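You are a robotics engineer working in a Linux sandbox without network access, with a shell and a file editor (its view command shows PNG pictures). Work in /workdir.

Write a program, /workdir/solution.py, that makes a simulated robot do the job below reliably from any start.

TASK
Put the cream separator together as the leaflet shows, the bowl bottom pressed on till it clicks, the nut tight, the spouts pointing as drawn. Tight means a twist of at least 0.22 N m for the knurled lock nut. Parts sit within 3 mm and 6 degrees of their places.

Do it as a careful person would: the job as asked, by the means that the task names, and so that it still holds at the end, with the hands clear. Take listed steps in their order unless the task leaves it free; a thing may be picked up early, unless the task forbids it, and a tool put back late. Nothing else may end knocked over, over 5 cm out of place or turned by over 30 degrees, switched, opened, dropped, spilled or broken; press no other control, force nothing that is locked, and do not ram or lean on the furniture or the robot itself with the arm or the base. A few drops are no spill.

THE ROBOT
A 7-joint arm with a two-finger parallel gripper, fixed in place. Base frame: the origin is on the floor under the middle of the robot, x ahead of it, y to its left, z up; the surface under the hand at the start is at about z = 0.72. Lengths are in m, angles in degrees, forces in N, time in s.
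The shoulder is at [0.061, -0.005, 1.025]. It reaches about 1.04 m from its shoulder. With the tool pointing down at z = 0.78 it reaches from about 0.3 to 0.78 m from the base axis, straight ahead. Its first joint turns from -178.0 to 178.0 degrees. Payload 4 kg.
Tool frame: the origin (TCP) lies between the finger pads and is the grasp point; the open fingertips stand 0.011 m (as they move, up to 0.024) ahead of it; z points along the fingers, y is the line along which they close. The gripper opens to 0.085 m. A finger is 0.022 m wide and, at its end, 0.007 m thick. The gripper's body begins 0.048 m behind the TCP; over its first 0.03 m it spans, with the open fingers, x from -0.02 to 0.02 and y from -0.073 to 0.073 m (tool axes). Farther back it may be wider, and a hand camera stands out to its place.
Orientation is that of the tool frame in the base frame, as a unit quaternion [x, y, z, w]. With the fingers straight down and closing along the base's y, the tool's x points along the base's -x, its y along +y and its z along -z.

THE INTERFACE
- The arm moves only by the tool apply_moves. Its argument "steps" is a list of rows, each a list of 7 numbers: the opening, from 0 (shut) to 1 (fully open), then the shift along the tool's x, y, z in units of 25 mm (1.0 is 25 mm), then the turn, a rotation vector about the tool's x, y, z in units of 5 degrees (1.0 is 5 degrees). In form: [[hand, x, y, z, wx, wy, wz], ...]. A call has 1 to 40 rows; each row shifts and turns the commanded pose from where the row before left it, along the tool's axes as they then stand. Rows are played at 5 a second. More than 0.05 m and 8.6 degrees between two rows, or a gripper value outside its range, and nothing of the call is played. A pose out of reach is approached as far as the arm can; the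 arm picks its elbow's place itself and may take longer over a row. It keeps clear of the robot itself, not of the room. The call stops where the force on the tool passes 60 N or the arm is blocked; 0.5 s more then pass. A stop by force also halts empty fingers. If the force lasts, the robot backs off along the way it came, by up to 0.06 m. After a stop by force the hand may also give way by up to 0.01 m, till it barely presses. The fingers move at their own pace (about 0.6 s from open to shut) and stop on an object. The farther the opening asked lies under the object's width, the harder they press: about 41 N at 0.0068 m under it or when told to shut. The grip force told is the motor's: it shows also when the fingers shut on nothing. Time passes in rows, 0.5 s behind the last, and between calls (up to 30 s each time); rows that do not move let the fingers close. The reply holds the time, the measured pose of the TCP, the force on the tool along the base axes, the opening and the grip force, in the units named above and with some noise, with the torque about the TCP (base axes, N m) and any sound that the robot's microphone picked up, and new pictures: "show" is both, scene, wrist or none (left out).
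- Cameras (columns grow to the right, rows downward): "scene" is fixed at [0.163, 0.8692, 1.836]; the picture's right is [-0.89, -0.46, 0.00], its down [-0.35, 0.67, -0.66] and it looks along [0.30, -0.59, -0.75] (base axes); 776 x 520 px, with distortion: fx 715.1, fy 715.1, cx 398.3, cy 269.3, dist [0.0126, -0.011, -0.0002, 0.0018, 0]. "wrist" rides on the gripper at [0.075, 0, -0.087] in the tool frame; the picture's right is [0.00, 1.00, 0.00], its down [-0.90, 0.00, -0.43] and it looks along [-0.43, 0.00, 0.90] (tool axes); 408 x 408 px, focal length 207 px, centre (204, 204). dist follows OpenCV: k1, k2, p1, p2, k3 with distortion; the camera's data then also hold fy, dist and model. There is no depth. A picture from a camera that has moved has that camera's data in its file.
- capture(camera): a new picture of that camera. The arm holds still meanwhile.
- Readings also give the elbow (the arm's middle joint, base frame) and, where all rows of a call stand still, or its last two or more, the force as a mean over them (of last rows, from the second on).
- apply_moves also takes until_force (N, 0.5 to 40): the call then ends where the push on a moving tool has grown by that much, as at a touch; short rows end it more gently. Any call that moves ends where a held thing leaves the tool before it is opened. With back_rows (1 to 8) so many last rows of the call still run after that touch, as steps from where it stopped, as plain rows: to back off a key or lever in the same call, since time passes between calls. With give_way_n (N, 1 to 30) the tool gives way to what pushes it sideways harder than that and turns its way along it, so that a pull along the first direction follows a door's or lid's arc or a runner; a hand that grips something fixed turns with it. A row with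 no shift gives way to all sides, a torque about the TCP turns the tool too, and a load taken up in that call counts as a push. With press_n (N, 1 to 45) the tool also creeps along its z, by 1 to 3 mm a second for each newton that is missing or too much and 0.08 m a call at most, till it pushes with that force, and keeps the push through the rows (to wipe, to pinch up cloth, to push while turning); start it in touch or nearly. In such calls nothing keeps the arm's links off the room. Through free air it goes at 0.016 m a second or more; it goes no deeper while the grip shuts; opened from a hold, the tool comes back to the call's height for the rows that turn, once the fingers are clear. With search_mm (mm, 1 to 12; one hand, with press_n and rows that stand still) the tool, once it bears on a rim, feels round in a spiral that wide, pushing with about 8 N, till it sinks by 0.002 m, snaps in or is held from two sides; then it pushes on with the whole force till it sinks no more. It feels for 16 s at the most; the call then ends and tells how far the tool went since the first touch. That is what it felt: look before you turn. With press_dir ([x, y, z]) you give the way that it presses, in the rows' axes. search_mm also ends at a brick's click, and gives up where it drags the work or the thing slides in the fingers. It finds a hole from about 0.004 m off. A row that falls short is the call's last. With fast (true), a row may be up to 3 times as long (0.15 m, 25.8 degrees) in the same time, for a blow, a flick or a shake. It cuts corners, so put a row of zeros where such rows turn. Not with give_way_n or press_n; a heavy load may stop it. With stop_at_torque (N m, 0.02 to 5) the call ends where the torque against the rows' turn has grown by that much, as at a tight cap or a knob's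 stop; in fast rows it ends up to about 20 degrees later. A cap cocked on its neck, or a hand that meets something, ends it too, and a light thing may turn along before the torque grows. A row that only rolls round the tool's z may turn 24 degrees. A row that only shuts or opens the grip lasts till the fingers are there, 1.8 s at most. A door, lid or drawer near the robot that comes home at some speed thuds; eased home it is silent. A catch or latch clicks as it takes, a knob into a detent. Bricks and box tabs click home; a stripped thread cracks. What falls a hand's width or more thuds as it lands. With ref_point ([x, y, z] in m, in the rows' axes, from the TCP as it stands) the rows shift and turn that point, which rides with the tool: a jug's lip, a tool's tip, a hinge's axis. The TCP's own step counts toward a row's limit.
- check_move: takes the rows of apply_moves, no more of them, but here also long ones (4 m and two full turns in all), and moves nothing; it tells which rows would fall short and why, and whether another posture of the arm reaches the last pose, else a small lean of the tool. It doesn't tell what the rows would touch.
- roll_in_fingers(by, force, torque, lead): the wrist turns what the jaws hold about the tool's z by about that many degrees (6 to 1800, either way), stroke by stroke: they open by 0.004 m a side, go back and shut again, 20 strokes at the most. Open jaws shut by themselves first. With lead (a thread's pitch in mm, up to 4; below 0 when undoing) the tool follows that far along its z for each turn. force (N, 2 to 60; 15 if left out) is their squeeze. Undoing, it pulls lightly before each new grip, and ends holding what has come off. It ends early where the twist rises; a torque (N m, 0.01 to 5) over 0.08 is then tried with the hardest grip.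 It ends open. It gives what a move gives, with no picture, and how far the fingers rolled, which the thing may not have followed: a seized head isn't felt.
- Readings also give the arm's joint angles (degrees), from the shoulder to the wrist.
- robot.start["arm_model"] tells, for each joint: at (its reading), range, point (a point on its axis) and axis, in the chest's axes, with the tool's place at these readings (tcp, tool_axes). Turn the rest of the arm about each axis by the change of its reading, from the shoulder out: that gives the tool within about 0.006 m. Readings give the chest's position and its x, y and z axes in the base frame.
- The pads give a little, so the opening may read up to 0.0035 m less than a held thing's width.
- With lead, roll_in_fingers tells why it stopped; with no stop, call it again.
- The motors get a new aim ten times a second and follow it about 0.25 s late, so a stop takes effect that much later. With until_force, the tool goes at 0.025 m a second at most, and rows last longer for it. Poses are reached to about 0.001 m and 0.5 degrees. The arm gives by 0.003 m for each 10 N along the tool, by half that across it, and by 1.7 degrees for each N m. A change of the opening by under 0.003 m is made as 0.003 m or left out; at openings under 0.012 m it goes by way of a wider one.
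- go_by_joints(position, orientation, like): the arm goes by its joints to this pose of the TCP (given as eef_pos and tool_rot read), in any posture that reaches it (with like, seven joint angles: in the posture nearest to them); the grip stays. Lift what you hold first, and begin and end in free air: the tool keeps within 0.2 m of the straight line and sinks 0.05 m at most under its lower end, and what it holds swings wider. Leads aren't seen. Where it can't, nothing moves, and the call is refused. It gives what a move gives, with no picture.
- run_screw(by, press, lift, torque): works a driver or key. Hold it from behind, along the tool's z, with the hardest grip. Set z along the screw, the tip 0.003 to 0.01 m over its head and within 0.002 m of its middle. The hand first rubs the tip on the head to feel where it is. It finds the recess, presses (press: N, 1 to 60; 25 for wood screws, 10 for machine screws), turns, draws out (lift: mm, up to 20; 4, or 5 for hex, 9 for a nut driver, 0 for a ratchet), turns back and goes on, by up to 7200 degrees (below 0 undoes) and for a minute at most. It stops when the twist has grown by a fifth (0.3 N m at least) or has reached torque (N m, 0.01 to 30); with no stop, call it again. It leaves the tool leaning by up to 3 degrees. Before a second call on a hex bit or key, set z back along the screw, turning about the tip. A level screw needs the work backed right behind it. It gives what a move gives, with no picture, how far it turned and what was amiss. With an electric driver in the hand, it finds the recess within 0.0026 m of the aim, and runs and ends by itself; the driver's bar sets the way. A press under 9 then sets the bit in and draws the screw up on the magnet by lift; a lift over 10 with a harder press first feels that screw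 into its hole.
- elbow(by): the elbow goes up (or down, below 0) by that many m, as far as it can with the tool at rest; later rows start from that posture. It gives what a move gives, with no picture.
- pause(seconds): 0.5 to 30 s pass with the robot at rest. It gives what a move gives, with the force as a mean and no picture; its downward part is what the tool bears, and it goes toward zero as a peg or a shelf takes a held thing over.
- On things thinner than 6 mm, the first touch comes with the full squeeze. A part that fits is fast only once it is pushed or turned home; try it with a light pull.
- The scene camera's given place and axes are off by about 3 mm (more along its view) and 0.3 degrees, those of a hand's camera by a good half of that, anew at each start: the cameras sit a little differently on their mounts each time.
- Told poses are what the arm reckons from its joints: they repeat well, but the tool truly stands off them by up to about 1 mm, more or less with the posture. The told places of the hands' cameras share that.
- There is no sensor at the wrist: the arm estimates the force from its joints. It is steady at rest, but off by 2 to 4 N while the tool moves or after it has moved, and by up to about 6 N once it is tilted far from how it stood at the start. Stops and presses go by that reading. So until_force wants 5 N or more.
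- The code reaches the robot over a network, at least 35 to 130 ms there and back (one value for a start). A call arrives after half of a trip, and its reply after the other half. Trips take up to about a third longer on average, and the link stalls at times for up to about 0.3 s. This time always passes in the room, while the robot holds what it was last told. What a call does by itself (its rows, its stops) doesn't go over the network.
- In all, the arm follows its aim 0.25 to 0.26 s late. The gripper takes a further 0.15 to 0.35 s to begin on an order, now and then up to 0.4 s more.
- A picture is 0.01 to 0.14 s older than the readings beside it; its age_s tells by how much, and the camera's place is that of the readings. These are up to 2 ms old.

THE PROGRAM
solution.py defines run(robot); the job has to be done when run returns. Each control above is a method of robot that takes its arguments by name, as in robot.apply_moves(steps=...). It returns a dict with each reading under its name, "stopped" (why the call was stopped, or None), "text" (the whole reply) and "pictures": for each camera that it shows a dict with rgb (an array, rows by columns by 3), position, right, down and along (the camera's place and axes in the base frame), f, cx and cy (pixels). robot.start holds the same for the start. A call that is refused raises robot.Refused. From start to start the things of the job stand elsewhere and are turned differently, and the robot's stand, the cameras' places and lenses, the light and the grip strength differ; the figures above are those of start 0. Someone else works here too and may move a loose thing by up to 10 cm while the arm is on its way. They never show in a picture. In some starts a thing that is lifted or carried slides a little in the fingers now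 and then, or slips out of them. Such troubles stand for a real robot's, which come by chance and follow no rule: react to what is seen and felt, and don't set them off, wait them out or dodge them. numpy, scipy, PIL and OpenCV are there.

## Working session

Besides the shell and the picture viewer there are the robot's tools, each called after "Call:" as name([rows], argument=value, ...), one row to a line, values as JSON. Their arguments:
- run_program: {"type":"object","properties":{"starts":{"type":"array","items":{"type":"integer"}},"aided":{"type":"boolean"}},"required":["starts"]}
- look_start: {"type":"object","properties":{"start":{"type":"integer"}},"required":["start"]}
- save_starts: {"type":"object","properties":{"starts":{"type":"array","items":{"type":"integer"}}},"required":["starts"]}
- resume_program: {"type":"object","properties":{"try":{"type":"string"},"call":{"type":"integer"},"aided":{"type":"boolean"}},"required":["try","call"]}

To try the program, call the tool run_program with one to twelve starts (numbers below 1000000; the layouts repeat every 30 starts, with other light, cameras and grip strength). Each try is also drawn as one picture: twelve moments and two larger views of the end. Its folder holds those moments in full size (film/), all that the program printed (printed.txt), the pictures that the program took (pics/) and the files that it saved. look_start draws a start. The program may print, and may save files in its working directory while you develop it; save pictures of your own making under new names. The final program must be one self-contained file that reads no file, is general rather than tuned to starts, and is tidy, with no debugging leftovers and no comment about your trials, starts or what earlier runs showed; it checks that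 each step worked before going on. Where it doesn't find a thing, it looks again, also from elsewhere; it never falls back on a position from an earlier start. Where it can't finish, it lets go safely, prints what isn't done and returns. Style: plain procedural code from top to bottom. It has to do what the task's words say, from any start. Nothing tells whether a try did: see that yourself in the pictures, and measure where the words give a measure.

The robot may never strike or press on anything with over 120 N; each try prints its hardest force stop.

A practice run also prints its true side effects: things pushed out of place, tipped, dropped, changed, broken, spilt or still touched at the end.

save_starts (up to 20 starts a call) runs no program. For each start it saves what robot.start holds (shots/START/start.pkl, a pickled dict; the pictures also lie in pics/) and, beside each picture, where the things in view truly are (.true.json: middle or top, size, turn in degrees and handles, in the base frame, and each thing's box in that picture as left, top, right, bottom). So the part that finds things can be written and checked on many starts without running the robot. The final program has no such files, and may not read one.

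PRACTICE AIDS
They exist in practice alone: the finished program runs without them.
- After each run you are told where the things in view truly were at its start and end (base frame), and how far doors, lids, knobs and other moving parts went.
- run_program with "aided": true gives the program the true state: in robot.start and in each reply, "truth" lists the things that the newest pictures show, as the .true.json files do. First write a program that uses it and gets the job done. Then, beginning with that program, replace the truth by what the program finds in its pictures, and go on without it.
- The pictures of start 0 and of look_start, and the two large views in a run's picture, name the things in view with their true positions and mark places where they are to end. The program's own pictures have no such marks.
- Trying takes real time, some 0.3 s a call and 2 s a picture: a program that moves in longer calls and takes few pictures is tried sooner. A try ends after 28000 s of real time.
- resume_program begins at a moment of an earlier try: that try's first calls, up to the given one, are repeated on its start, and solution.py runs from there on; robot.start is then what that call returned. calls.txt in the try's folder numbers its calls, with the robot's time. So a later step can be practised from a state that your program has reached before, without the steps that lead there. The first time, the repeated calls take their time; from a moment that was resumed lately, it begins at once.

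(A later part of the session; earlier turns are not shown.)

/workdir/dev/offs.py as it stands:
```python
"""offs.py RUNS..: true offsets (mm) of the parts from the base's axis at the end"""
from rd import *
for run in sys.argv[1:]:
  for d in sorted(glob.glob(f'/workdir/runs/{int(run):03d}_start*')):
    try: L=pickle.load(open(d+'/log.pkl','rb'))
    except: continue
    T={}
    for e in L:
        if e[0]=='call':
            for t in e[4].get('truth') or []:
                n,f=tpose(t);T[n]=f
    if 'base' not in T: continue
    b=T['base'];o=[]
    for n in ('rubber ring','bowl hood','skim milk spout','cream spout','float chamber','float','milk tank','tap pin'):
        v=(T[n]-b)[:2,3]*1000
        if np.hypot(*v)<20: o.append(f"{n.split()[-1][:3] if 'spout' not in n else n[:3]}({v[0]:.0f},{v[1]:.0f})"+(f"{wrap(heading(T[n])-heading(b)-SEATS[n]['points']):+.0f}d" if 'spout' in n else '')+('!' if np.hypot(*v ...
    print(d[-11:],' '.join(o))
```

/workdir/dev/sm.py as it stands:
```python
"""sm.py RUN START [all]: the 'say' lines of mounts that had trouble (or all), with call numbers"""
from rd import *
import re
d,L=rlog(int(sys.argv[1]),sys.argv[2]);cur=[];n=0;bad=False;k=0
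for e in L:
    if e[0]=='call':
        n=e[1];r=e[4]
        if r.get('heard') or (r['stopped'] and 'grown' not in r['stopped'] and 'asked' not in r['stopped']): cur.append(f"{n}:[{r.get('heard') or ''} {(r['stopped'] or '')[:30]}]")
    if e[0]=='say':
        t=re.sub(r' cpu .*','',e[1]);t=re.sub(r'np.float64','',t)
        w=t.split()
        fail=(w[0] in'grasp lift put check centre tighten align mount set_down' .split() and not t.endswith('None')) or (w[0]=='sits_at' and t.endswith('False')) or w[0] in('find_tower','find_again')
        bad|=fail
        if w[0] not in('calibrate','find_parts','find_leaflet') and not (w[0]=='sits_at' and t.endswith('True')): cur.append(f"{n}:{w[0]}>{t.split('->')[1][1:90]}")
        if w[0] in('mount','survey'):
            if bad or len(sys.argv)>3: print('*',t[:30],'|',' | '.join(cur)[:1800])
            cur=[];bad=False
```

View /workdir/dev/m1.png

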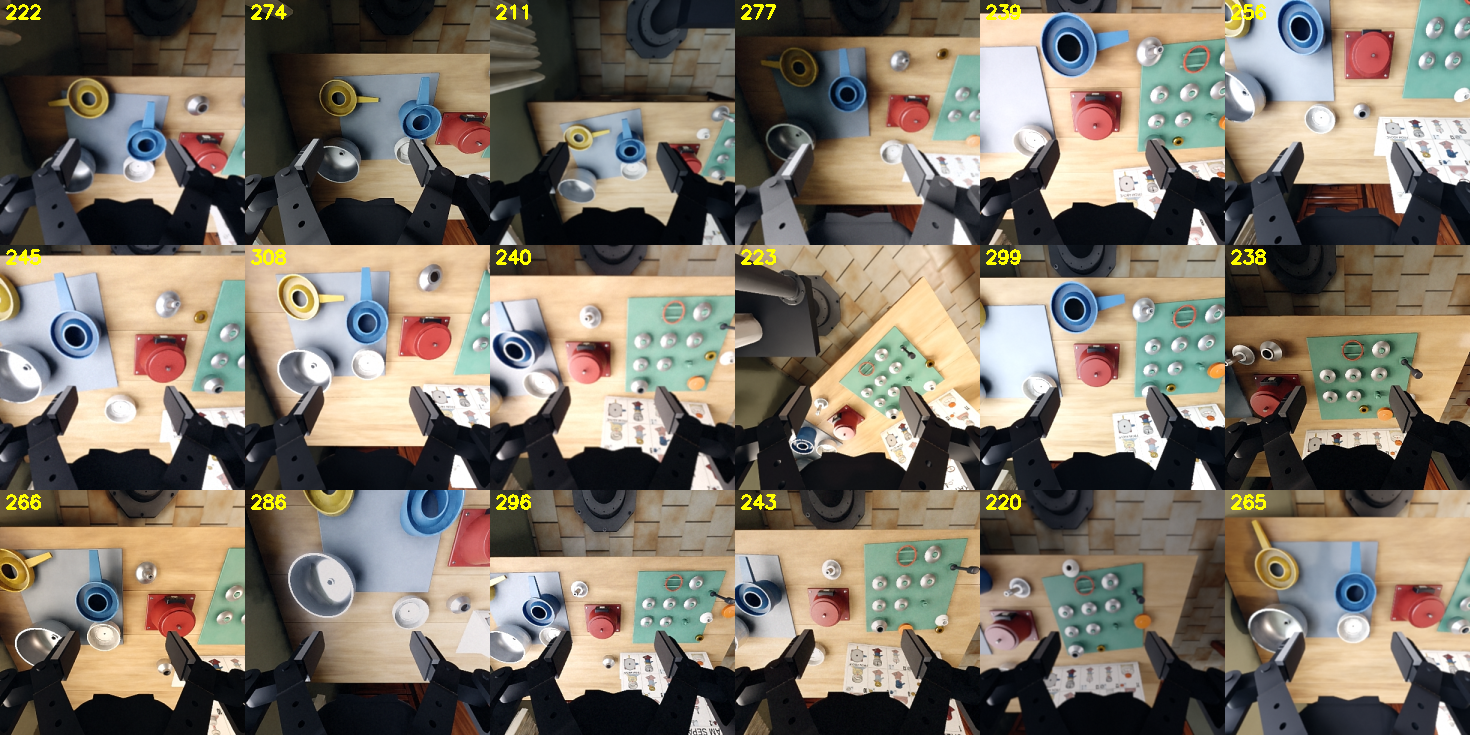

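Call:
run_program(starts=[274,277,239,240,299,220,222,265,296,243,286,266], aided=true)

```text
start 274: the program ran to its end; ended at 1223 s after 569 calls; force stops 0; side effects: none; picture: runs/055_start274/film.png
truly, at the start (base frame, m): separator base middle [0.63, 0.115, 0.77], turned -90.0 degrees; rubber ring middle [0.478, 0.378, 0.737], turned -90.0 degrees; cone disc middle [0.478, 0.459, 0.743], turned -90.0 degrees; cone disc middle [0.559, 0.297, 0.743], turned -90.0 degrees; cone disc middle [0.559, 0.378, 0.743], turned -90.0 degrees; cone disc middle [0.559, 0.459, 0.743], turned -90.0 degrees; cone disc middle [0.641, 0.297, 0.743], turned -90.0 degrees; cone disc middle [0.641, 0.378, 0.743], turned -90.0 degrees; top disc middle [0.455, 0.598, 0.731], turned -162.0 degrees; bowl hood middle [0.722, 0.297, 0.75], turned -90.0 degrees; skim milk spout middle [0.535, -0.065, 0.765], turned -88.0 degrees; cream spout middle [0.513, -0.271, 0.741], turned 176.0 degrees; float chamber middle [0.708, -0.059, 0.744], turned -88.0 degrees; float middle [0.72, 0.412, 0.735], turned -50.0 degrees; milk tank middle [0.723, -0.318, 0.767], turned 79.0 degrees; tap pin middle [0.518, 0.53, 0.776], turned -90.0 degrees
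truly, at the end (base frame, m): separator base middle [0.63, 0.115, 0.77], turned -90.0 degrees; skim milk spout middle [0.63, 0.148, 0.836], turned 180.0 degrees; cream spout middle [0.597, 0.115, 0.882], turned -90.0 degrees; float chamber middle [0.63, 0.115, 0.907], turned -76.0 degrees; milk tank middle [0.63, 0.115, 0.959], turned 68.0 degrees; tap pin middle [0.63, 0.115, 0.974], turned -123.0 degrees
rubber ring: it does not sit right
lock nut: it is not where it was
The separator is put together.

start 277: the program ran to its end; ended at 1048 s after 499 calls; force stops 0; side effects: none; picture: runs/055_start277/film.png
truly, at the start (base frame, m): separator base middle [0.58, 0.115, 0.77], turned -90.0 degrees; rubber ring middle [0.428, 0.378, 0.737], turned -90.0 degrees; cone disc middle [0.428, 0.459, 0.743], turned -90.0 degrees; cone disc middle [0.509, 0.297, 0.743], turned -90.0 degrees; cone disc middle [0.509, 0.378, 0.743], turned -90.0 degrees; cone disc middle [0.509, 0.459, 0.743], turned -90.0 degrees; cone disc middle [0.591, 0.297, 0.743], turned -90.0 degrees; cone disc middle [0.591, 0.378, 0.743], turned -90.0 degrees; top disc middle [0.451, 0.608, 0.731], turned 40.0 degrees; bowl hood middle [0.654, 0.544, 0.75], turned -88.0 degrees; skim milk spout middle [0.465, -0.107, 0.765], turned -85.0 degrees; cream spout middle [0.422, -0.29, 0.741], turned -8.0 degrees; float chamber middle [0.764, 0.084, 0.737], turned 96.0 degrees; float middle [0.709, 0.419, 0.735], turned 0.0 degrees; milk tank middle [0.673, -0.313, 0.768], turned -165.0 degrees; tap pin middle [0.468, 0.53, 0.776], turned -90.0 degrees
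truly, at the end (base frame, m): separator base middle [0.58, 0.115, 0.77], turned -90.0 degrees; skim milk spout middle [0.579, 0.149, 0.836], turned -179.0 degrees; cream spout middle [0.548, 0.116, 0.882], turned -91.0 degrees; float chamber middle [0.581, 0.116, 0.907], turned 108.0 degrees; milk tank middle [0.581, 0.116, 0.959], turned -123.0 degrees; tap pin middle [0.581, 0.116, 0.974], turned -122.0 degrees
The separator is put together.

start 239: the program ran to its end; ended at 5549 s after 2106 calls; force stops 0; side effects: sep tap on the floor; picture: runs/055_start239/film.png
truly, at the start (base frame, m): separator base middle [0.53, 0.115, 0.77], turned -90.0 degrees; rubber ring middle [0.385, 0.366, 0.737], turned -85.0 degrees; cone disc middle [0.378, 0.446, 0.743], turned -85.0 degrees; cone disc middle [0.472, 0.292, 0.743], turned -85.0 degrees; cone disc middle [0.466, 0.372, 0.743], turned -85.0 degrees; cone disc middle [0.459, 0.453, 0.743], turned -85.0 degrees; cone disc middle [0.554, 0.298, 0.743], turned -85.0 degrees; cone disc middle [0.547, 0.379, 0.743], turned -85.0 degrees; top disc middle [0.354, 0.518, 0.738], turned -13.0 degrees; bowl hood middle [0.635, 0.305, 0.75], turned -85.0 degrees; skim milk spout middle [0.359, 0.1, 0.758], turned -169.0 degrees; cream spout middle [0.363, -0.285, 0.741], turned -5.0 degrees; float chamber middle [0.621, -0.09, 0.744], turned -89.0 degrees; float middle [0.555, 0.527, 0.735], turned -116.0 degrees; milk tank middle [0.617, -0.359, 0.766], turned 124.0 degrees; tap pin middle [0.412, 0.52, 0.776], turned -85.0 degrees
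truly, at the end (base frame, m): separator base middle [0.531, 0.115, 0.77], turned -90.0 degrees; skim milk spout middle [0.531, 0.149, 0.836], turned 177.0 degrees; cream spout middle [0.496, 0.118, 0.882], turned -94.0 degrees; float chamber middle [0.529, 0.115, 0.907], turned -84.0 degrees; milk tank middle [0.528, 0.115, 0.959], turned 143.0 degrees; tap pin middle [0.215, 0.553, 0.01], turned -22.0 degrees
cone disc: the held thing left the tool; the commanded pose is now the measured one
cone disc: it is not in the hand
skim milk spout: the fingers met something
tap pin: the held thing left the tool; the commanded pose is now the measured one
tap pin: it is not where it was
tap pin: it is not where it was
tap pin: it is not where it was
tap pin: it is not where it was
tap pin: there is no way to grip it
tap pin: it is not where it was
tap pin: there is no way to grip it
tap pin: there is no room for the hand
tap pin: it is not where it was
tap pin: it is not where it was
tap pin: there is no way to grip it
tap pin: refused: there is no clear way
tap pin: there is no room for the hand
tap pin: it is not where it was
tap pin: there is no way to grip it
tap pin: it is not where it was
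tap pin: it is not where it was
tap pin: it is not where it was
tap pin: it is not where it was
Not done: tap pin (it is not where it was).

start 240: the program ran to its end; ended at 1051 s after 501 calls; force stops 0; side effects: none; picture: runs/055_start240/film.png
truly, at the start (base frame, m): separator base middle [0.58, -0.085, 0.77], turned -90.0 degrees; rubber ring middle [0.429, 0.169, 0.737], turned -89.0 degrees; cone disc middle [0.427, 0.25, 0.743], turned -89.0 degrees; cone disc middle [0.511, 0.09, 0.743], turned -89.0 degrees; cone disc middle [0.51, 0.171, 0.743], turned -89.0 degrees; cone disc middle [0.508, 0.252, 0.743], turned -89.0 degrees; cone disc middle [0.593, 0.091, 0.743], turned -89.0 degrees; cone disc middle [0.592, 0.172, 0.743], turned -89.0 degrees; top disc middle [0.574, 0.395, 0.731], turned 178.0 degrees; bowl hood middle [0.674, 0.093, 0.75], turned -89.0 degrees; skim milk spout middle [0.491, -0.276, 0.765], turned -85.0 degrees; cream spout middle [0.5, -0.507, 0.741], turned 175.0 degrees; float chamber middle [0.664, -0.261, 0.744], turned -85.0 degrees; float middle [0.667, 0.304, 0.735], turned 106.0 degrees; milk tank middle [0.713, -0.496, 0.766], turned -173.0 degrees; tap pin middle [0.466, 0.322, 0.776], turned -89.0 degrees
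truly, at the end (base frame, m): separator base middle [0.58, -0.085, 0.77], turned -90.0 degrees; skim milk spout middle [0.58, -0.051, 0.836], turned 180.0 degrees; cream spout middle [0.547, -0.085, 0.882], turned -90.0 degrees; float chamber middle [0.58, -0.086, 0.907], turned -63.0 degrees; milk tank middle [0.581, -0.085, 0.959], turned -137.0 degrees; tap pin middle [0.581, -0.085, 0.974], turned -142.0 degrees
The separator is put together.

start 299: the program ran to its end; ended at 1066 s after 513 calls; force stops 0; side effects: none; picture: runs/055_start299/film.png
truly, at the start (base frame, m): separator base middle [0.53, 0.115, 0.77], turned -90.0 degrees; rubber ring middle [0.385, 0.366, 0.737], turned -85.0 degrees; cone disc middle [0.378, 0.446, 0.743], turned -85.0 degrees; cone disc middle [0.472, 0.292, 0.743], turned -85.0 degrees; cone disc middle [0.466, 0.372, 0.743], turned -85.0 degrees; cone disc middle [0.459, 0.453, 0.743], turned -85.0 degrees; cone disc middle [0.554, 0.298, 0.743], turned -85.0 degrees; cone disc middle [0.547, 0.379, 0.743], turned -85.0 degrees; top disc middle [0.354, 0.518, 0.738], turned -13.0 degrees; bowl hood middle [0.635, 0.305, 0.75], turned -85.0 degrees; skim milk spout middle [0.359, 0.1, 0.758], turned -169.0 degrees; cream spout middle [0.363, -0.285, 0.741], turned -5.0 degrees; float chamber middle [0.621, -0.09, 0.744], turned -89.0 degrees; float middle [0.555, 0.527, 0.735], turned -116.0 degrees; milk tank middle [0.617, -0.359, 0.766], turned 124.0 degrees; tap pin middle [0.412, 0.52, 0.776], turned -85.0 degrees
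truly, at the end (base frame, m): separator base middle [0.531, 0.115, 0.77], turned -90.0 degrees; skim milk spout middle [0.53, 0.148, 0.836], turned -179.0 degrees; cream spout middle [0.497, 0.115, 0.882], turned -91.0 degrees; float chamber middle [0.531, 0.115, 0.907], turned -74.0 degrees; milk tank middle [0.531, 0.114, 0.959], turned 166.0 degrees; tap pin middle [0.53, 0.115, 0.974], turned -131.0 degrees
skim milk spout: the fingers met something
The separator is put together.

start 220: the program ran to its end; ended at 3059 s after 1140 calls; force stops 0; side effects: none; picture: runs/055_start220/film.png
truly, at the start (base frame, m): separator base middle [0.63, -0.035, 0.77], turned -90.0 degrees; rubber ring middle [0.476, 0.23, 0.737], turned -82.0 degrees; cone disc middle [0.465, 0.31, 0.743], turned -82.0 degrees; cone disc middle [0.568, 0.161, 0.743], turned -82.0 degrees; cone disc middle [0.556, 0.241, 0.743], turned -82.0 degrees; cone disc middle [0.545, 0.322, 0.743], turned -82.0 degrees; cone disc middle [0.649, 0.173, 0.743], turned -82.0 degrees; cone disc middle [0.638, 0.253, 0.743], turned -82.0 degrees; top disc middle [0.425, 0.19, 0.735], turned 144.0 degrees; bowl hood middle [0.729, 0.184, 0.75], turned -82.0 degrees; skim milk spout middle [0.452, -0.145, 0.758], turned -10.0 degrees; cream spout middle [0.551, -0.518, 0.738], turned -20.0 degrees; float chamber middle [0.874, -0.125, 0.737], turned -167.0 degrees; float middle [0.605, 0.43, 0.735], turned 123.0 degrees; milk tank middle [0.746, -0.428, 0.768], turned -176.0 degrees; tap pin middle [0.495, 0.386, 0.776], turned -82.0 degrees
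truly, at the end (base frame, m): separator base middle [0.631, -0.035, 0.77], turned -90.0 degrees; skim milk spout middle [0.631, -0.002, 0.836], turned -180.0 degrees; cream spout middle [0.597, -0.035, 0.882], turned -90.0 degrees; float chamber middle [0.631, -0.035, 0.907], turned -172.0 degrees; milk tank middle [0.631, -0.035, 0.959], turned -149.0 degrees; tap pin middle [0.631, 0.077, 0.738], turned -151.0 degrees; green draining board middle [0.594, 0.274, 0.736], turned -82.0 degrees; cream separator leaflet middle [0.928, 0.238, 0.853], turned -85.0 degrees
bowl hood: it is not where it was
tap pin: the held thing left the tool; the commanded pose is now the measured one
tap pin: it is not where it was
tap pin: it is not where it was
tap pin: it is not where it was
tap pin: it is not where it was
tap pin: it is not where it was
tap pin: it is not where it was
Not done: tap pin (it was not found).

start 222: the program ran to its end; ended at 1870 s after 722 calls; force stops 0; side effects: none; picture: runs/055_start222/film.png
truly, at the start (base frame, m): separator base middle [0.68, 0.015, 0.77], turned -90.0 degrees; rubber ring middle [0.528, 0.278, 0.737], turned -90.0 degrees; cone disc middle [0.528, 0.359, 0.743], turned -90.0 degrees; cone disc middle [0.609, 0.197, 0.743], turned -90.0 degrees; cone disc middle [0.609, 0.278, 0.743], turned -90.0 degrees; cone disc middle [0.609, 0.359, 0.743], turned -90.0 degrees; cone disc middle [0.691, 0.197, 0.743], turned -90.0 degrees; cone disc middle [0.691, 0.278, 0.743], turned -90.0 degrees; top disc middle [0.599, 0.51, 0.731], turned 38.0 degrees; bowl hood middle [0.516, -0.035, 0.743], turned 33.0 degrees; skim milk spout middle [0.582, -0.185, 0.765], turned -93.0 degrees; cream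 spout middle [0.5, -0.381, 0.741], turned 9.0 degrees; float chamber middle [0.755, -0.194, 0.744], turned -93.0 degrees; float middle [0.782, 0.421, 0.735], turned 81.0 degrees; milk tank middle [0.725, -0.424, 0.768], turned -113.0 degrees; tap pin middle [0.568, 0.43, 0.776], turned -90.0 degrees
truly, at the end (base frame, m): separator base middle [0.68, 0.015, 0.77], turned -90.0 degrees; skim milk spout middle [0.68, 0.049, 0.836], turned 179.0 degrees; cream spout middle [0.647, 0.015, 0.882], turned -90.0 degrees; float chamber middle [0.68, 0.015, 0.907], turned -91.0 degrees; milk tank middle [0.68, 0.015, 0.959], turned -67.0 degrees; tap pin middle [0.649, 0.028, 0.967], turned -131.0 degrees; grey draining board middle [0.647, -0.281, 0.723], turned -93.0 degrees
tap pin: it does not sit right
tap pin: there is no way to grip it
tap pin: there is no way to grip it
tap pin: there is no room for the hand
tap pin: there is no way to grip it
tap pin: it is not where it was
Not done: tap pin (it was not found).

start 265: the program ran to its end; ended at 1339 s after 603 calls; force stops 0; side effects: none; picture: runs/055_start265/film.png
truly, at the start (base frame, m): separator base middle [0.58, 0.015, 0.77], turned -90.0 degrees; rubber ring middle [0.417, 0.275, 0.737], turned -93.0 degrees; cone disc middle [0.422, 0.356, 0.743], turned -93.0 degrees; cone disc middle [0.494, 0.19, 0.743], turned -93.0 degrees; cone disc middle [0.498, 0.27, 0.743], turned -93.0 degrees; cone disc middle [0.503, 0.351, 0.743], turned -93.0 degrees; cone disc middle [0.575, 0.185, 0.743], turned -93.0 degrees; cone disc middle [0.58, 0.265, 0.743], turned -93.0 degrees; top disc middle [0.621, 0.416, 0.744], turned -167.0 degrees; bowl hood middle [0.656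, 0.18, 0.75], turned -93.0 degrees; skim milk spout middle [0.488, -0.192, 0.765], turned -90.0 degrees; cream spout middle [0.435, -0.422, 0.741], turned -73.0 degrees; float chamber middle [0.662, -0.192, 0.744], turned -90.0 degrees; float middle [0.714, 0.397, 0.735], turned -75.0 degrees; milk tank middle [0.642, -0.425, 0.768], turned 98.0 degrees; tap pin middle [0.466, 0.425, 0.776], turned -93.0 degrees
truly, at the end (base frame, m): separator base middle [0.581, 0.014, 0.77], turned -91.0 degrees; skim milk spout middle [0.58, 0.048, 0.836], turned -179.0 degrees; cream spout middle [0.548, 0.014, 0.882], turned -88.0 degrees; float chamber middle [0.581, 0.015, 0.907], turned -72.0 degrees; milk tank middle [0.581, 0.015, 0.959], turned 132.0 degrees; tap pin middle [0.58, 0.015, 0.974], turned -136.0 degrees
lock nut: it is not where it was
float: the fingers missed it
The separator is put together.

start 296: the program ran to its end; ended at 1242 s after 596 calls; force stops 0; side effects: none; picture: runs/055_start296/film.png
truly, at the start (base frame, m): separator base middle [0.63, 0.015, 0.77], turned -90.0 degrees; rubber ring middle [0.478, 0.278, 0.737], turned -90.0 degrees; cone disc middle [0.478, 0.359, 0.743], turned -90.0 degrees; cone disc middle [0.559, 0.197, 0.743], turned -90.0 degrees; cone disc middle [0.559, 0.278, 0.743], turned -90.0 degrees; cone disc middle [0.559, 0.359, 0.743], turned -90.0 degrees; cone disc middle [0.641, 0.197, 0.743], turned -90.0 degrees; cone disc middle [0.641, 0.278, 0.743], turned -90.0 degrees; top disc middle [0.626, 0.449, 0.738], turned -36.0 degrees; bowl hood middle [0.868, 0.034, 0.743], turned 9.0 degrees; skim milk spout middle [0.532, -0.203, 0.765], turned -89.0 degrees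; cream spout middle [0.483, -0.41, 0.741], turned -160.0 degrees; float chamber middle [0.706, -0.2, 0.744], turned -89.0 degrees; float middle [0.596, 0.536, 0.728], turned -107.0 degrees; milk tank middle [0.716, -0.376, 0.768], turned 115.0 degrees; tap pin middle [0.518, 0.43, 0.776], turned -90.0 degrees
truly, at the end (base frame, m): separator base middle [0.63, 0.015, 0.77], turned -90.0 degrees; skim milk spout middle [0.631, 0.048, 0.836], turned 180.0 degrees; cream spout middle [0.597, 0.014, 0.882], turned -89.0 degrees; float chamber middle [0.631, 0.015, 0.907], turned -72.0 degrees; milk tank middle [0.63, 0.016, 0.959], turned 104.0 degrees; tap pin middle [0.63, 0.016, 0.974], turned -133.0 degrees
top disc: the held thing left the tool; the commanded pose is now the measured one
bowl hood: it was set down to be taken anew
The separator is put together.

start 243: the program ran to its end; ended at 1001 s after 481 calls; force stops 0; side effects: none; picture: runs/055_start243/film.png
truly, at the start (base frame, m): separator base middle [0.53, 0.065, 0.77], turned -90.0 degrees; rubber ring middle [0.362, 0.322, 0.737], turned -87.0 degrees; cone disc middle [0.358, 0.403, 0.743], turned -87.0 degrees; cone disc middle [0.447, 0.245, 0.743], turned -87.0 degrees; cone disc middle [0.443, 0.326, 0.743], turned -87.0 degrees; cone disc middle [0.439, 0.407, 0.743], turned -87.0 degrees; cone disc middle [0.529, 0.249, 0.743], turned -87.0 degrees; cone disc middle [0.525, 0.33, 0.743], turned -87.0 degrees; top disc middle [0.596, 0.505, 0.738], turned 149.0 degrees; bowl hood middle [0.61, 0.253, 0.75], turned -87.0 degrees; skim milk spout middle [0.449, -0.152, 0.765], turned -92.0 degrees; cream spout middle [0.389, -0.411, 0.74],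 turned -67.0 degrees; float chamber middle [0.76, -0.033, 0.737], turned -60.0 degrees; float middle [0.636, 0.365, 0.735], turned -51.0 degrees; milk tank middle [0.619, -0.335, 0.768], turned 165.0 degrees; tap pin middle [0.395, 0.476, 0.776], turned -87.0 degrees
truly, at the end (base frame, m): separator base middle [0.53, 0.065, 0.77], turned -90.0 degrees; skim milk spout middle [0.53, 0.098, 0.836], turned -179.0 degrees; cream spout middle [0.497, 0.065, 0.882], turned -90.0 degrees; float chamber middle [0.531, 0.065, 0.907], turned -51.0 degrees; milk tank middle [0.531, 0.065, 0.959], turned -155.0 degrees; tap pin middle [0.53, 0.065, 0.974], turned -139.0 degrees
The separator is put together.

start 286: the program ran to its end; ended at 1084 s after 494 calls; force stops 0; side effects: none; picture: runs/055_start286/film.png
truly, at the start (base frame, m): separator base middle [0.43, 0.215, 0.77], turned -90.0 degrees; rubber ring middle [0.278, 0.478, 0.737], turned -90.0 degrees; cone disc middle [0.278, 0.559, 0.743], turned -90.0 degrees; cone disc middle [0.359, 0.397, 0.743], turned -90.0 degrees; cone disc middle [0.359, 0.478, 0.743], turned -90.0 degrees; cone disc middle [0.359, 0.559, 0.743], turned -90.0 degrees; cone disc middle [0.441, 0.397, 0.743], turned -90.0 degrees; cone disc middle [0.441, 0.478, 0.743], turned -90.0 degrees; top disc middle [0.55, 0.556, 0.738], turned -148.0 degrees; bowl hood middle [0.608, 0.203, 0.743], turned -24.0 degrees; skim milk spout middle [0.34, 0.038, 0.765], turned -90.0 degrees; cream spout middle [0.293, -0.17, 0.741], turned -96.0 degrees; float chamber middle [0.637, 0.049, 0.737], turned 111.0 degrees; float middle [0.513, 0.731, 0.728], turned -31.0 degrees; milk tank middle [0.539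, -0.2, 0.767], turned -117.0 degrees; tap pin middle [0.318, 0.63, 0.776], turned -90.0 degrees
truly, at the end (base frame, m): separator base middle [0.43, 0.215, 0.77], turned -90.0 degrees; skim milk spout middle [0.428, 0.248, 0.836], turned -178.0 degrees; cream spout middle [0.397, 0.215, 0.882], turned -90.0 degrees; float chamber middle [0.431, 0.215, 0.907], turned 141.0 degrees; milk tank middle [0.431, 0.214, 0.959], turned -70.0 degrees; tap pin middle [0.43, 0.215, 0.974], turned -135.0 degrees; grey draining board middle [0.409, -0.054, 0.723], turned -90.0 degrees
skim milk spout: it is not where it was
The separator is put together.

start 266: the program ran to its end; ended at 1021 s after 495 calls; force stops 0; side effects: none; picture: runs/055_start266/film.png
truly, at the start (base frame, m): separator base middle [0.63, 0.015, 0.77], turned -90.0 degrees; rubber ring middle [0.478, 0.278, 0.737], turned -90.0 degrees; cone disc middle [0.478, 0.359, 0.743], turned -90.0 degrees; cone disc middle [0.559, 0.197, 0.743], turned -90.0 degrees; cone disc middle [0.559, 0.278, 0.743], turned -90.0 degrees; cone disc middle [0.559, 0.359, 0.743], turned -90.0 degrees; cone disc middle [0.641, 0.197, 0.743], turned -90.0 degrees; cone disc middle [0.641, 0.278, 0.743], turned -90.0 degrees; top disc middle [0.626, 0.449, 0.738], turned -36.0 degrees; bowl hood middle [0.868, 0.034, 0.743], turned 9.0 degrees; skim milk spout middle [0.532, -0.203, 0.765], turned -89.0 degrees; cream spout middle [0.483, -0.41, 0.741], turned -160.0 degrees; float chamber middle [0.706, -0.2, 0.744], turned -89.0 degrees; float middle [0.596, 0.536, 0.728], turned -107.0 degrees; milk tank middle [0.716, -0.376, 0.768], turned 115.0 degrees; tap pin middle [0.518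, 0.43, 0.776], turned -90.0 degrees
truly, at the end (base frame, m): separator base middle [0.63, 0.015, 0.77], turned -90.0 degrees; skim milk spout middle [0.629, 0.048, 0.836], turned -180.0 degrees; cream spout middle [0.596, 0.016, 0.882], turned -91.0 degrees; float chamber middle [0.63, 0.015, 0.907], turned -73.0 degrees; milk tank middle [0.63, 0.015, 0.959], turned 103.0 degrees; tap pin middle [0.63, 0.015, 0.974], turned -133.0 degrees
The separator is put together.
```

```bash
cd /workdir/dev; python3 offs.py 55; python3 sm.py 55 222 | cut -c1-1500; cat ev.py; cat pw.py
```

```text
55_start220 rin(1,-1) hoo(1,1) ski(0,-1)+0d cre(-1,0)+0d cha(0,0) flo(1,0) tan(0,0)
55_start222 rin(0,1) hoo(0,0) ski(-1,1)-1d cre(0,0)+0d cha(0,0) flo(1,-1) tan(0,0)
55_start239 rin(0,0) hoo(0,-1) ski(-2,1)-3d cre(-2,1)-4d cha(-2,0) flo(-2,1) tan(-3,0)!
55_start240 rin(0,1) hoo(0,0) ski(0,1)+0d cre(1,0)+0d cha(0,-1) flo(-1,-1) tan(1,0) pin(1,0)
55_start243 rin(1,0) hoo(1,0) ski(1,-0)+1d cre(0,0)+0d cha(1,0) flo(0,0) tan(1,0) pin(0,0)
55_start265 rin(0,-1) hoo(1,1) ski(-0,1)+2d cre(0,1)+3d cha(0,1) flo(0,1) tan(0,1) pin(-1,1)
55_start266 rin(0,1) hoo(0,0) ski(-1,-1)+0d cre(-1,0)-1d cha(0,0) flo(1,0) tan(0,0) pin(0,0)
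55_start274 rin(0,0) hoo(1,0) ski(0,-1)+0d cre(0,0)+0d cha(0,0) flo(1,0) tan(0,0) pin(0,0)
55_start277 rin(0,1) hoo(1,0) ski(-0,1)+1d cre(1,0)-1d cha(1,1) flo(0,0) tan(1,1) pin(1,1)
55_start286 rin(1,1) hoo(1,0) ski(-1,-0)+2d cre(1,0)+0d cha(1,0) flo(0,1) tan(1,-1) pin(0,0)
55_start296 rin(0,1) hoo(1,0) ski(1,-1)+0d cre(0,-0)+1d cha(1,0) flo(0,0) tan(0,1) pin(0,1)
55_start299 rin(0,0) hoo(0,-1) ski(-0,-0)+1d cre(-1,-1)-1d cha(0,0) flo(0,1) tan(0,-1) pin(-1,0)
* mount top disc -> None | 225:plan_grip>w22 d5 (0.8,0.9,36.4)l10.0h-130 | 230:plan_grip>w22 d5 (0.7,0.6,36.4)l10.0h-140 | 235:grasp>None | 238:lift>None | 246:put>None | 249:sits_at>False | 261:check>None | 261:mount>None
* mount tap pin -> it was not fo | 459:turned_to_mark>('(679.7,15.9,797.9)l0.6h89', (89.4), (0.66)) | 463:turned_to_mark>('(680.3,14.6,867.5)l0.2h-180', (-179.9), (0.76)) | 463:plan_grip>w19 d9 (0.1,0.1,102.6)l10.0h-140 | 466:plan_grip>w19 d9 (0.2,0.2,102.6)l10.0h-140 | 471:grasp>None | 474:lift>None | 483:put>None | 486:sits_at>False | 494:sits_at>False | 494:check>it does not sit right | 504:candidates>[(0.63, '(679.3,15.3,917.9)l0.4h-0')] | 504:find_tower>True | 512:sits_at>False | 512:candidates>[] | 512:candidates>[(0.26, '(689.6,13.5,956.3)l68.5h-0')] | 512:candidates>[] | 522:candidates>[(0.61, '(622.4,-4.8,737.9)l4.5h-0'), (0.45, '(675.1,108.0,753.5)l20.6h-1'), (0.38, '(682 | 522:candidates>[(0.41, '(664.4,161.5,786.6)l104.8h5'), (0.32, '(725.5,-124.4,730.3)l93.3h-2')] | 522:candidates>[(0.47, '(616.6,-7.9,817.3)l175.7h38')] | 522:find_again>True | 522:plan_grip>None | 522:grasp>there is no way to grip it | 522:put>there is no way to grip it | 523:make_room>None | 531:candidates>[(0.64, '(679.3,15.5,917.9)l0.5h0')] | 531:find_tower>True | 539:sits_at>False | 539:candidates>[] | 539:candidates>[(0.25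, '(686.5,18.1,948.4)l63.7h2')] | 539:candidates>[] | 551:candidates>[(0.48, '(722.8,98.2,747.3)l11.8h-0'), (0.38, '(447.0,91.7,745.8)l21.3h1'), (0.34, '(671. | 551:candidates>[(0.36, '(588.2,-116.6,725.9)l89.4h-2'), (0.26, '(717.5,-124.5,731.3)l91.7h8')] | 551:candidates>[(0.64, '(685.2,77.4,814.9)l154.0h17'), (0.5, '(709.3,89.4,827.0)l164.7h55'), (0.31, '(65 | 551:find_ag
"""ev.py RUN START name a b : events and true poses of one part between two calls"""
from rd import *
run,s,name,a,b=sys.argv[1:6];a=int(a);b=int(b)
L=pickle.load(open(f'/workdir/runs/{int(run):03d}_start{s}/log.pkl','rb'));n=0;last=None
for e in L:
    if e[0]=='call': n=e[1]
    if not a<=n<=b: continue
    if e[0]=='say' and name in e[1] and e[1].split()[0] not in('lift','grasp','set_down') and not e[1].split(' cpu')[0].endswith('[]'): print(n,e[1].split(' cpu')[0].replace(name,'')[:120])
    if e[0]=='call' and e[4].get('pictures'):
        t=[(t['centre'],t['tilt']) for t in e[4].get('truth',[]) if t['name']==name and not(t['centre'][2]==0.743 and t['tilt']==0)]
        if t and t!=last: print(n,'      true',*t);last=t
"""pw.py RUN START scale cols n1 n2 ... [crop=]: montage of the wrist pictures from pics/ (no log needed)"""
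import sys,cv2,numpy as np
a=[x for x in sys.argv[1:] if '=' not in x];o=dict(x.split('=') for x in sys.argv[1:] if '=' in x)
d=f'/workdir/runs/{int(a[0]):03d}_start{a[1]}/pics'
ims=[]
for n in a[4:]:
    im=cv2.imread(f'{d}/{int(n):03d}_wrist.png')
    if 'crop' in o:
        x0,y0,x1,y1=map(int,o['crop'].split(','));im=im[y0:y1,x0:x1]
    im=cv2.resize(im,None,fx=float(a[2]),fy=float(a[2]),interpolation=cv2.INTER_CUBIC)
    cv2.putText(im,n,(4,16),0,0.6,(0,255,255),2);ims.append(im)
c=int(a[3])
while len(ims)%c: ims.append(0*ims[0])
cv2.imwrite('m1.png',np.vstack([np.hstack(ims[i:i+c]) for i in range(0,len(ims),c)]))
```

```bash
cd /workdir/dev; python3 rd.py 55 222 463 488 | cut -c1-215; cat pv.py | head -20
```

```text
  # turned_to_mark cream spout -> ('(680.3,14.6,867.5)l0.2h-180', np.float64(-179.9), np.float64(0.76)) cpu 0.9
  # plan_grip tap pin -> w19 d9 (0.1,0.1,102.6)l10.0h-140 cpu 1.7
464 apply t1058 (490.3,12.4,966.6) l10.0 h2.2 F[2, 0, 3] w32.9/0   mean force=[2.11, 0.07, 2.81]
465 go_by t1061 (567.5,429.1,922.4) l10.4 h39.2 F[1, 0, 2] w32.9/0  
    fit tap pin v[466] q0.47 (569.1,432.8,727.1) l2.7 h179.4 d[0.9, 1.6, -0.1] err[-0.1, 0.8, -0.5] z727.5 tilt0
    fit tap pin v[466] q0.50 (567.3,429.7,727.0) l0.1 h179.4 d[-0.6, -1.0, 0.0] err[-0.6, -0.3, -0.5] z727.5 tilt0
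    fit tap pin v[466] q0.52 (566.5,429.6,727.4) l0.6 h179.4 d[-0.8, -0.2, 0.4] err[-1.0, -0.4, -0.1] z727.5 tilt0
    fit tap pin v[466] q0.49 (567.0,429.5,727.0) l0.1 h179.4 d[0.0, -0.1, -0.0] err[-0.9, -0.5, -0.5] z727.5 tilt0
  # plan_grip tap pin -> w19 d9 (0.2,0.2,102.6)l10.0h-140 cpu 2.1
467 apply t1067 (566.7,428.6,861.9) l10.0 h39.7 F[2, 1, 2] w32.9/0 {'until_force': 12} 
    fit tap pin v[468] q0.60 (566.8,429.7,726.8) l0.6 h179.4 d[-0.2, 0.2, -0.2] err[-0.7, -0.3, -0.7] z727.5 tilt0
    fit tap pin v[468] q0.59 (567.5,429.9,727.0) l0.1 h179.4 d[0.2, 0.2, -0.0] err[-0.4, -0.2, -0.5] z727.5 tilt0
    fit tap pin v[466, 468] q0.56 (566.7,429.6,727.2) l0.7 h179.4 d[-0.9, -0.3, 0.2] err[-0.7, -0.3, -0.3] z727.5 tilt0
    fit tap pin v[466, 468] q0.55 (567.4,429.9,727.0) l0.2 h179.4 d[0.1, 0.2, -0.0] err[-0.5, -0.2, -0.5] z727.5 tilt0
469 apply t1069 (567.1,428.9,854.7) l10.0 h39.7 F[2, 1, 3] w32.9/0 {'until_force': 12} 
470 apply t1071 (567.8,429.5,829.2) l10.0 h39.7 F[2, 0, 2] w32.9/0 {'until_force': 7} 
471 apply t1072 (567.8,429.5,829.4) l10.0 h39.7 F[2, 0, 3] w19.9/36   mean force=[2.08, 0.22, 2.72]
  # grasp tap pin -> None cpu 4.2
472 apply t1074 (568.5,429.9,859.1) l10.1 h39.7 F[2, 1, 1] w19.9/37 {'until_force': 20} 
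473 apply t1076 (568.4,429.5,899.6) l10.0 h39.7 F[1, 1, 0] w19.9/37  
    fit tap pin v[474] q0.60 (567.7,429.6,796.5) l0.4 h179.4 d[-0.3, -0.3, -0.2] err[-0.9, -0.3, -1.0] z797.5 tilt0
    fit tap pin v[474] q0.60 (567.4,429.4,796.4) l0.7 h179.4 d[-0.6, -0.6, -0.3] err[-1.0, -0.4, -1.1] z797.5 tilt0
    fit tap pin v[474] q0.60 (567.4,429.3,796.0) l0.6 h179.4 d[-0.6, -0.6, -0.7] err[-1.1, -0.5, -1.5] z797.5 tilt0
  # lift tap pin -> None cpu 0.1
475 go_by t1079 (568.3,429.7,1080.1) l10.0 h39.7 F[2, 0, 0] w19.9/37  
476 go_by t1082 (654.4,15.9,1138.8) l10.2 h-2.8 F[2, 1, 1] w19.9/37  
    fit tap pin v[477] q0.39 (655.0,15.8,1036.6) l0.2 h137.0 d[0.1, -0.5, 0.1] err[-0.9, -0.2, -0.9] z1037.5 tilt0
    fit tap pin v[477] q0.35 (654.8,16.4,1036.9) l0.4 h137.0 d[-0.1, 0.0, 0.4] err[-0.8, 0.4, -0.6] z1037.5 tilt0
    fit tap pin v[477] q0.38 (655.8,15.1,1038.7) l3.5 h137.1 d[0.8, -1.3, 2.1] err[-0.7, 1.9, 1.1] z1037.5 tilt0
    fit tap pin v[477] q0.40 (653.4,15.0,1030.9) l3.4 h137.1 d[-1.5, -1.4, 4.4] err[-1.7, 1.8, -6.7] z1037.5 tilt0
    fit tap pin v[477] q0.42 (646.7,15.6,1015.4) l12.4 h137.1 d[-8.2, -0.8, -1.2] err[1.1, -0.2, -23.2] z1037.5 tilt0
    fit tap pin v[477] q0.55 (643.0,18.2,1006.2) l15.1 h137.6 d[-11.9, 1.8, -0.4] err[-0.6, -0.2, -33.0] z1037.5 tilt0
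    fit tap pin v[477] q0.25 (651.8,15.1,996.6) l9.4 h137.0 d[-3.0, -1.3, 0.0] err[-1.5, 6.6, -41.6] z1037.5 tilt0
    fit tap pin v[477] q0.21 (652.8,15.7,987.0) l5.3 h137.0 d[-2.0, -0.8, 0.4] err[-0.9, 3.5, -50.7] z1037.5 tilt0
    fit tap pin v[477] q0.46 (648.4,17.7,971.8) l6.1 h137.1 d[-6.4, 1.2, -4.8] err[-2.6, 0.6, -66.0] z1037.5 tilt0
    fit tap pin v[477] q0.20 (612.4,18.3,1048.4) l30.0 h137.0 d[-0.8, 0.0, -0.3] err[-19.4, 0.9, 4.3] z1037.5 tilt0
    fit tap pin v[477] q0.26 (630.2,17.8,1039.4) l17.8 h137.2 d[-3.1, 0.4, -0.5] err[-11.0, 0.7, -0.4] z1037.5 tilt0
    fit tap pin v[477] q0.23 (680.5,18.9,1040.1) l17.8 h137.3 d[3.8, 3.6, 1.4] err[9.8, 1.2, 0.2] z1037.5 tilt0
    fit tap pin v[477] q0.24 (702.6,21.8,1048.5) l35.0 h138.4 d[5.2, 7.5, 2.5] err[19.0, 2.0, 2.2] z1037.5 tilt0
    fit milk tank v[477] q0.63 (679.4,15.3,919.3) l0.0 h179.9 d[-1.0, 0.2, -0.2] err[-0.6, 0.3, 1.3] z918.0 tilt0
478 apply t1084 (657.6,19.3,1148.8) l25.2 h-3.1 F[4, -1, 1] w19.9/36  
    fit tap pin v[479] q0.46 (680.3,15.1,1017.2) l0.1 h137.1 d[0.2, 0.2, -0.0] err[8.3, -2.0, -32.3] z1049.5 tilt15
    fit tap pin v[479] q0.37 (680.9,12.6,1017.1) l3.0 h137.1 d[0.7, -2.3, -0.1] err[8.2, -1.9, -32.4] z1049.5 tilt15
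    fit tap pin v[479] q0.36 (680.9,12.1,1017.0) l3.5 h137.1 d[0.7, -2.8, -0.3] err[8.3, -2.0, -32.6] z1049.5 tilt15
    fit tap pin v[479] q0.47 (680.5,15.1,1007.0) l0.2 h137.1 d[0.3, 0.2, -0.3] err[8.4, -2.0, -42.5] z1049.5 tilt15
    fit tap pin v[479] q0.53 (680.8,14.5,993.5) l0.6 h137.1 d[0.7, -0.4, -3.7] err[8.5, -2.1, -56.0] z1049.5 tilt15
    fit tap pin v[479] q0.66 (680.5,14.7,982.3) l0.5 h137.1 d[0.4, -0.2, -4.9] err[8.4, -1.9, -67.2] z1049.5 tilt15
    fit tap pin v[479] q0.75 (679.4,16.0,975.9) l0.7 h137.1 d[-0.7, 1.1, -1.4] err[7.9, -1.3, -73.6] z1049.5 tilt15
    fit tap pin v[479] q0.74 (679.4,16.2,970.3) l0.8 h137.1 d[-0.8, 1.2, 3.0] err[7.9, -1.3, -79.2] z1049.5 tilt15
    fit tap pin v[479] q0.65 (678.9,16.6,961.6) l1.2 h137.1 d[-1.2, 1.6, 4.3] err[7.7, -1.1, -88.0] z1049.5 tilt15
    fit tap pin v[479] q0.20 (618.8,14.7,1023.5) l27.4 h137.4 d[-2.8, -4.0, -0.4] err[-30.9, -0.4, -31.4] z1049.5 tilt15
    fit tap pin v[479] q0.20 (652.0,26.8,1018.1) l19.3 h135.2 d[1.5, 10.1, 1.2] err[-7.5, -0.2, -34.1] z1049.5 tilt15
    fit tap pin v[479] q0.08 (709.5,2.0,1026.6) l21.8 h135.1 d[0.7, -11.3, 1.7] err[24.4, -2.6, -26.4] z1049.5 tilt15
    fit tap pin v[479] q0.18 (736.7,9.7,1044.6) l25.3 h136.3 d[2.0, -2.6, 5.2] err[44.8, -1.7, -9.5] z1049.5 tilt15
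480 apply t1087 (657.2,19.3,1182.2) l25.5 h-3.4 F[2, 0, 2] w19.9/36 {'until_force': 7} 
481 apply t1091 (656.2,19.6,1114.0) l25.5 h-3.4 F[4, 0, 2] w19.9/37 {'until_force': 7} 
482 apply t1093 (656.4,19.5,1092.6) l25.5 h-3.4 F[3, 0, 3] w19.9/37 {'until_force': 7} 
483 apply t1095 (656.3,19.5,1092.7) l25.9 h-3.5 F[3, 0, 3] w32.4/0   mean force=[2.77, 0.11, 3.02]
  # put tap pin -> None cpu 5.1
484 apply t1096 (655.6,19.9,1123.2) l25.9 h-3.5 F[4, 0, 2] w32.4/0  
485 apply t1097 (656.5,20.2,1128.1) l25.9 h-3.5 F[4, 0, 3] w32.4/0  
    fit tap pin v[486] q0.19 (678.8,13.5,927.0) l0.1 h179.9 d[-1.3, -1.4, 0.0] err[29.8, -14.6, 8.5] z918.5 tilt51
    fit tap pin v[486] q0.34 (681.6,13.2,927.2) l3.6 h179.9 d[1.5, -1.6, 0.2] err[29.7, -13.8, 8.6] z918.5 tilt51
    fit tap pin v[486] q0.48 (675.5,12.2,926.5) l6.0 h179.9 d[-4.5, -2.7, -0.5] err[27.6, -10.8, 7.7] z918.5 tilt51
  # sits_at tap pin -> False cpu 0.1
487 go_by t1100 (549.9,10.8,1063.8) l20.4 h1.9 F[3, -1, 4] w32.4/0  
"""pv.py RUN START scale cols n1 n2 ... [crop=x0,y0,x1,y1]: montage of the wrist pictures of these calls"""
from rd import *
a=[x for x in sys.argv[1:] if '=' not in x];o=dict(x.split('=') for x in sys.argv[1:] if '=' in x)
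d,L=rlog(int(a[0]),a[1]);W,R=views_of(d,L)
ns=[int(x) for x in a[4:]] or [e[1] for e in L if e[0]=="call" and e[4].get("pictures") and e[2]!="start"]
ims=[np.uint8(255*W[n]['rgb'][:,:,::-1]**0.8) for n in ns]
mont(ims,'m1.png',int(a[3]),float(a[2]),[int(x) for x in o['crop'].split(',')] if 'crop' in o else None,ns)
```

```bash
cd /workdir/dev; python3 pv.py 55 222 1.6 3 474 477 479 486 crop=70,60,340,330 | tail -1; sed -n 30,140p src/d_vision.py
```

```text
                glare=cv2.erode(np.float32(rgb.min(2) > 0.96), np.ones((3, 3), np.uint8)),
                focal=np.array([picture["f"], picture.get("fy", picture["f"])]),
                centre=np.array([picture["cx"], picture["cy"]]) - 0.5, dist=picture.get("dist"))


def camera(view):
    return view["told"] if view["tool"] is None else view["told"] @ STATE["mount"]


def project(view, points):
    local = apply(inverse(camera(view)), points)
    xy = local[..., :2] / np.maximum(local[..., 2:], 0.01)
    if view["dist"] is not None:
        k1, k2, p1, p2, k3 = view["dist"]
        x, y = np.clip(xy[..., 0], -2, 2), np.clip(xy[..., 1], -2, 2)
        r2 = x * x + y * y
        gain = 1 + r2 * (k1 + r2 * (k2 + r2 * k3))
        xy = np.stack([x * gain + 2 * p1 * x * y + p2 * (r2 + 2 * x * x),
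                       y * gain + 2 * p2 * x * y + p1 * (r2 + 2 * y * y)], -1)
    return xy * view["focal"] + view["centre"]


def sample(image, pixels):
    return cv2.remap(image, pixels.astype(np.float32), None, cv2.INTER_LINEAR, borderMode=cv2.BORDER_REPLICATE)


def inside(name, points):
    """Which of these points, given in the part's frame, lie in its body."""
    column = np.minimum(np.hypot(points[..., 0], points[..., 1]) * 2000 + 0.5, 199).astype(int)
    row = np.clip(points[..., 2] * 2000 + 4.5, 0, 299).astype(int)
    return PARTS[name]["raster"][row, column]


def behind_part(name, frame, points, eye):
    """Which points the part, standing at this frame, hides from the eye."""
    part = PARTS[name]
    start = apply(inverse(frame), points)
    way = apply(inverse(frame), eye) - start
    way /= np.linalg.norm(way, axis=1, keepdims=True)
    nearest = ((UP * part["height"] / 2 - start) * way).sum(1)
    size = np.hypot(part["radius"], part["height"] / 2)
    first, last = np.maximum(nearest - size, 1.5 * MM), np.maximum(nearest + size, 1.5 * MM)
    steps = first[:, None] + (last - first)[:, None] * np.linspace(0, 1, 48) ** 1.5
    return inside(name, start[:, None] + way[:, None] * steps[..., None]).any(1)


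def behind_spout(name, frame, points, eye):
    """Which points the spout of such a part hides from the eye."""
    hidden = np.zeros(len(points), bool)
    way = (eye - points) / np.linalg.norm(eye - points, axis=1, keepdims=True)
    for offset, radius, low, high in PARTS[name]["bulk"][1:] if "spout" in name else []:
        centre = apply(frame, np.array([offset, 0, (low + high) / 2]) * MM) - points
        hidden |= ((centre * way).sum(1) > 0) & (np.linalg.norm(np.cross(centre, way), axis=1) < 1.2 * radius * MM)
    return hidden


def in_sight(view, points):
    """Which points lie in the picture and are not hidden by the gripper."""
    pixels = project(view, points)
    rows, columns = view["rgb"].shape[:2]
    free = (pixels > 3).all(1) & (pixels < [columns - 4, rows - 4]).all(1)
    if view["tool"] is None:
        return free
    eye = apply(inverse(view["tool"]), camera(view)[:3, 3])
    way = apply(inverse(view["tool"]), points) - eye + 1e-9
    for low, high in hand_boxes(view["width"]):
        a, b = (low - 1.2 * MM - eye) / way, (high + 1.2 * MM - eye) / way
        free &= np.minimum(a, b).max(1) > np.minimum(np.maximum(a, b).min(1), 1)
    return free & (pixels[:, 1] < 0.8 * rows)


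def visible_edges(name, frame, view, cover=(), lines_only=False):
    """Points on the part's edges and outline that this view shows, their directions and edge numbers."""
    part = PARTS[name]
    eye = camera(view)[:3, 3]
    x, y, _ = apply(inverse(frame), eye)
    points, along, edge = [part["points"]], [part["along"]], [part["edge"]]
    for number, (radius, low, high) in enumerate(part.get("walls", [])):
        if np.hypot(x, y) > 1.3 * radius * MM:
            heights = np.linspace(low, high, int((high - low) / 3) + 2)
            for side in (-1, 1):
                angle = np.arctan2(y, x) + side * np.arccos(radius * MM / np.hypot(x, y))
                points.append((np.outer(heights, UP) + radius * np.array([np.cos(angle), np.sin(angle), 0])) * MM)
                along.append(np.tile(UP, (len(heights), 1)))
                edge.append(np.full(len(heights), -1 - number))
    points, along, edge = np.vstack(points), np.vstack(along), np.concatenate(edge)
    world = apply(frame, points)
    free = in_sight(view, world) & (edge >= len(part["rims"]) if lines_only else True)
    for other, place in [(name, frame), *cover]:
        if free.any():
            free[free] = ~behind_part(other, place, world[free], eye)
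    for other, place in cover:
        free &= ~behind_spout(other, place, world, eye)
    return points[free], along[free], edge[free]


def edge_profiles(name, frame, view, offsets, cover, lines_only=False):
    """The edge strength across each visible edge point, and how the point moves with the part's pose."""
    points, along, edge = visible_edges(name, frame, view, cover, lines_only)
    if len(points) < 8:
        return None
    world = apply(frame, points)
    pixels = project(view, world)
    tangent = project(view, apply(frame, points + along * 1e-4)) - pixels
    tangent /= np.linalg.norm(tangent, axis=1, keepdims=True) + 1e-12
    normal = tangent[:, ::-1] * [1, -1]
    across = pixels[:, None] + normal[:, None] * offsets[:, None]
    dx, dy = sample(view["dx"], across), sample(view["dy"], across)
    crossing = np.linalg.norm(dx * normal[:, None, :1] + dy * normal[:, None, 1:], axis=2)
    running = np.linalg.norm(dx * tangent[:, None, :1] + dy * tangent[:, None, 1:], axis=2)
    slope = np.stack([((project(view, world + step) - pixels) * normal).sum(1) for step in np.eye(3) * 1e-4], 1) * 1e4
```

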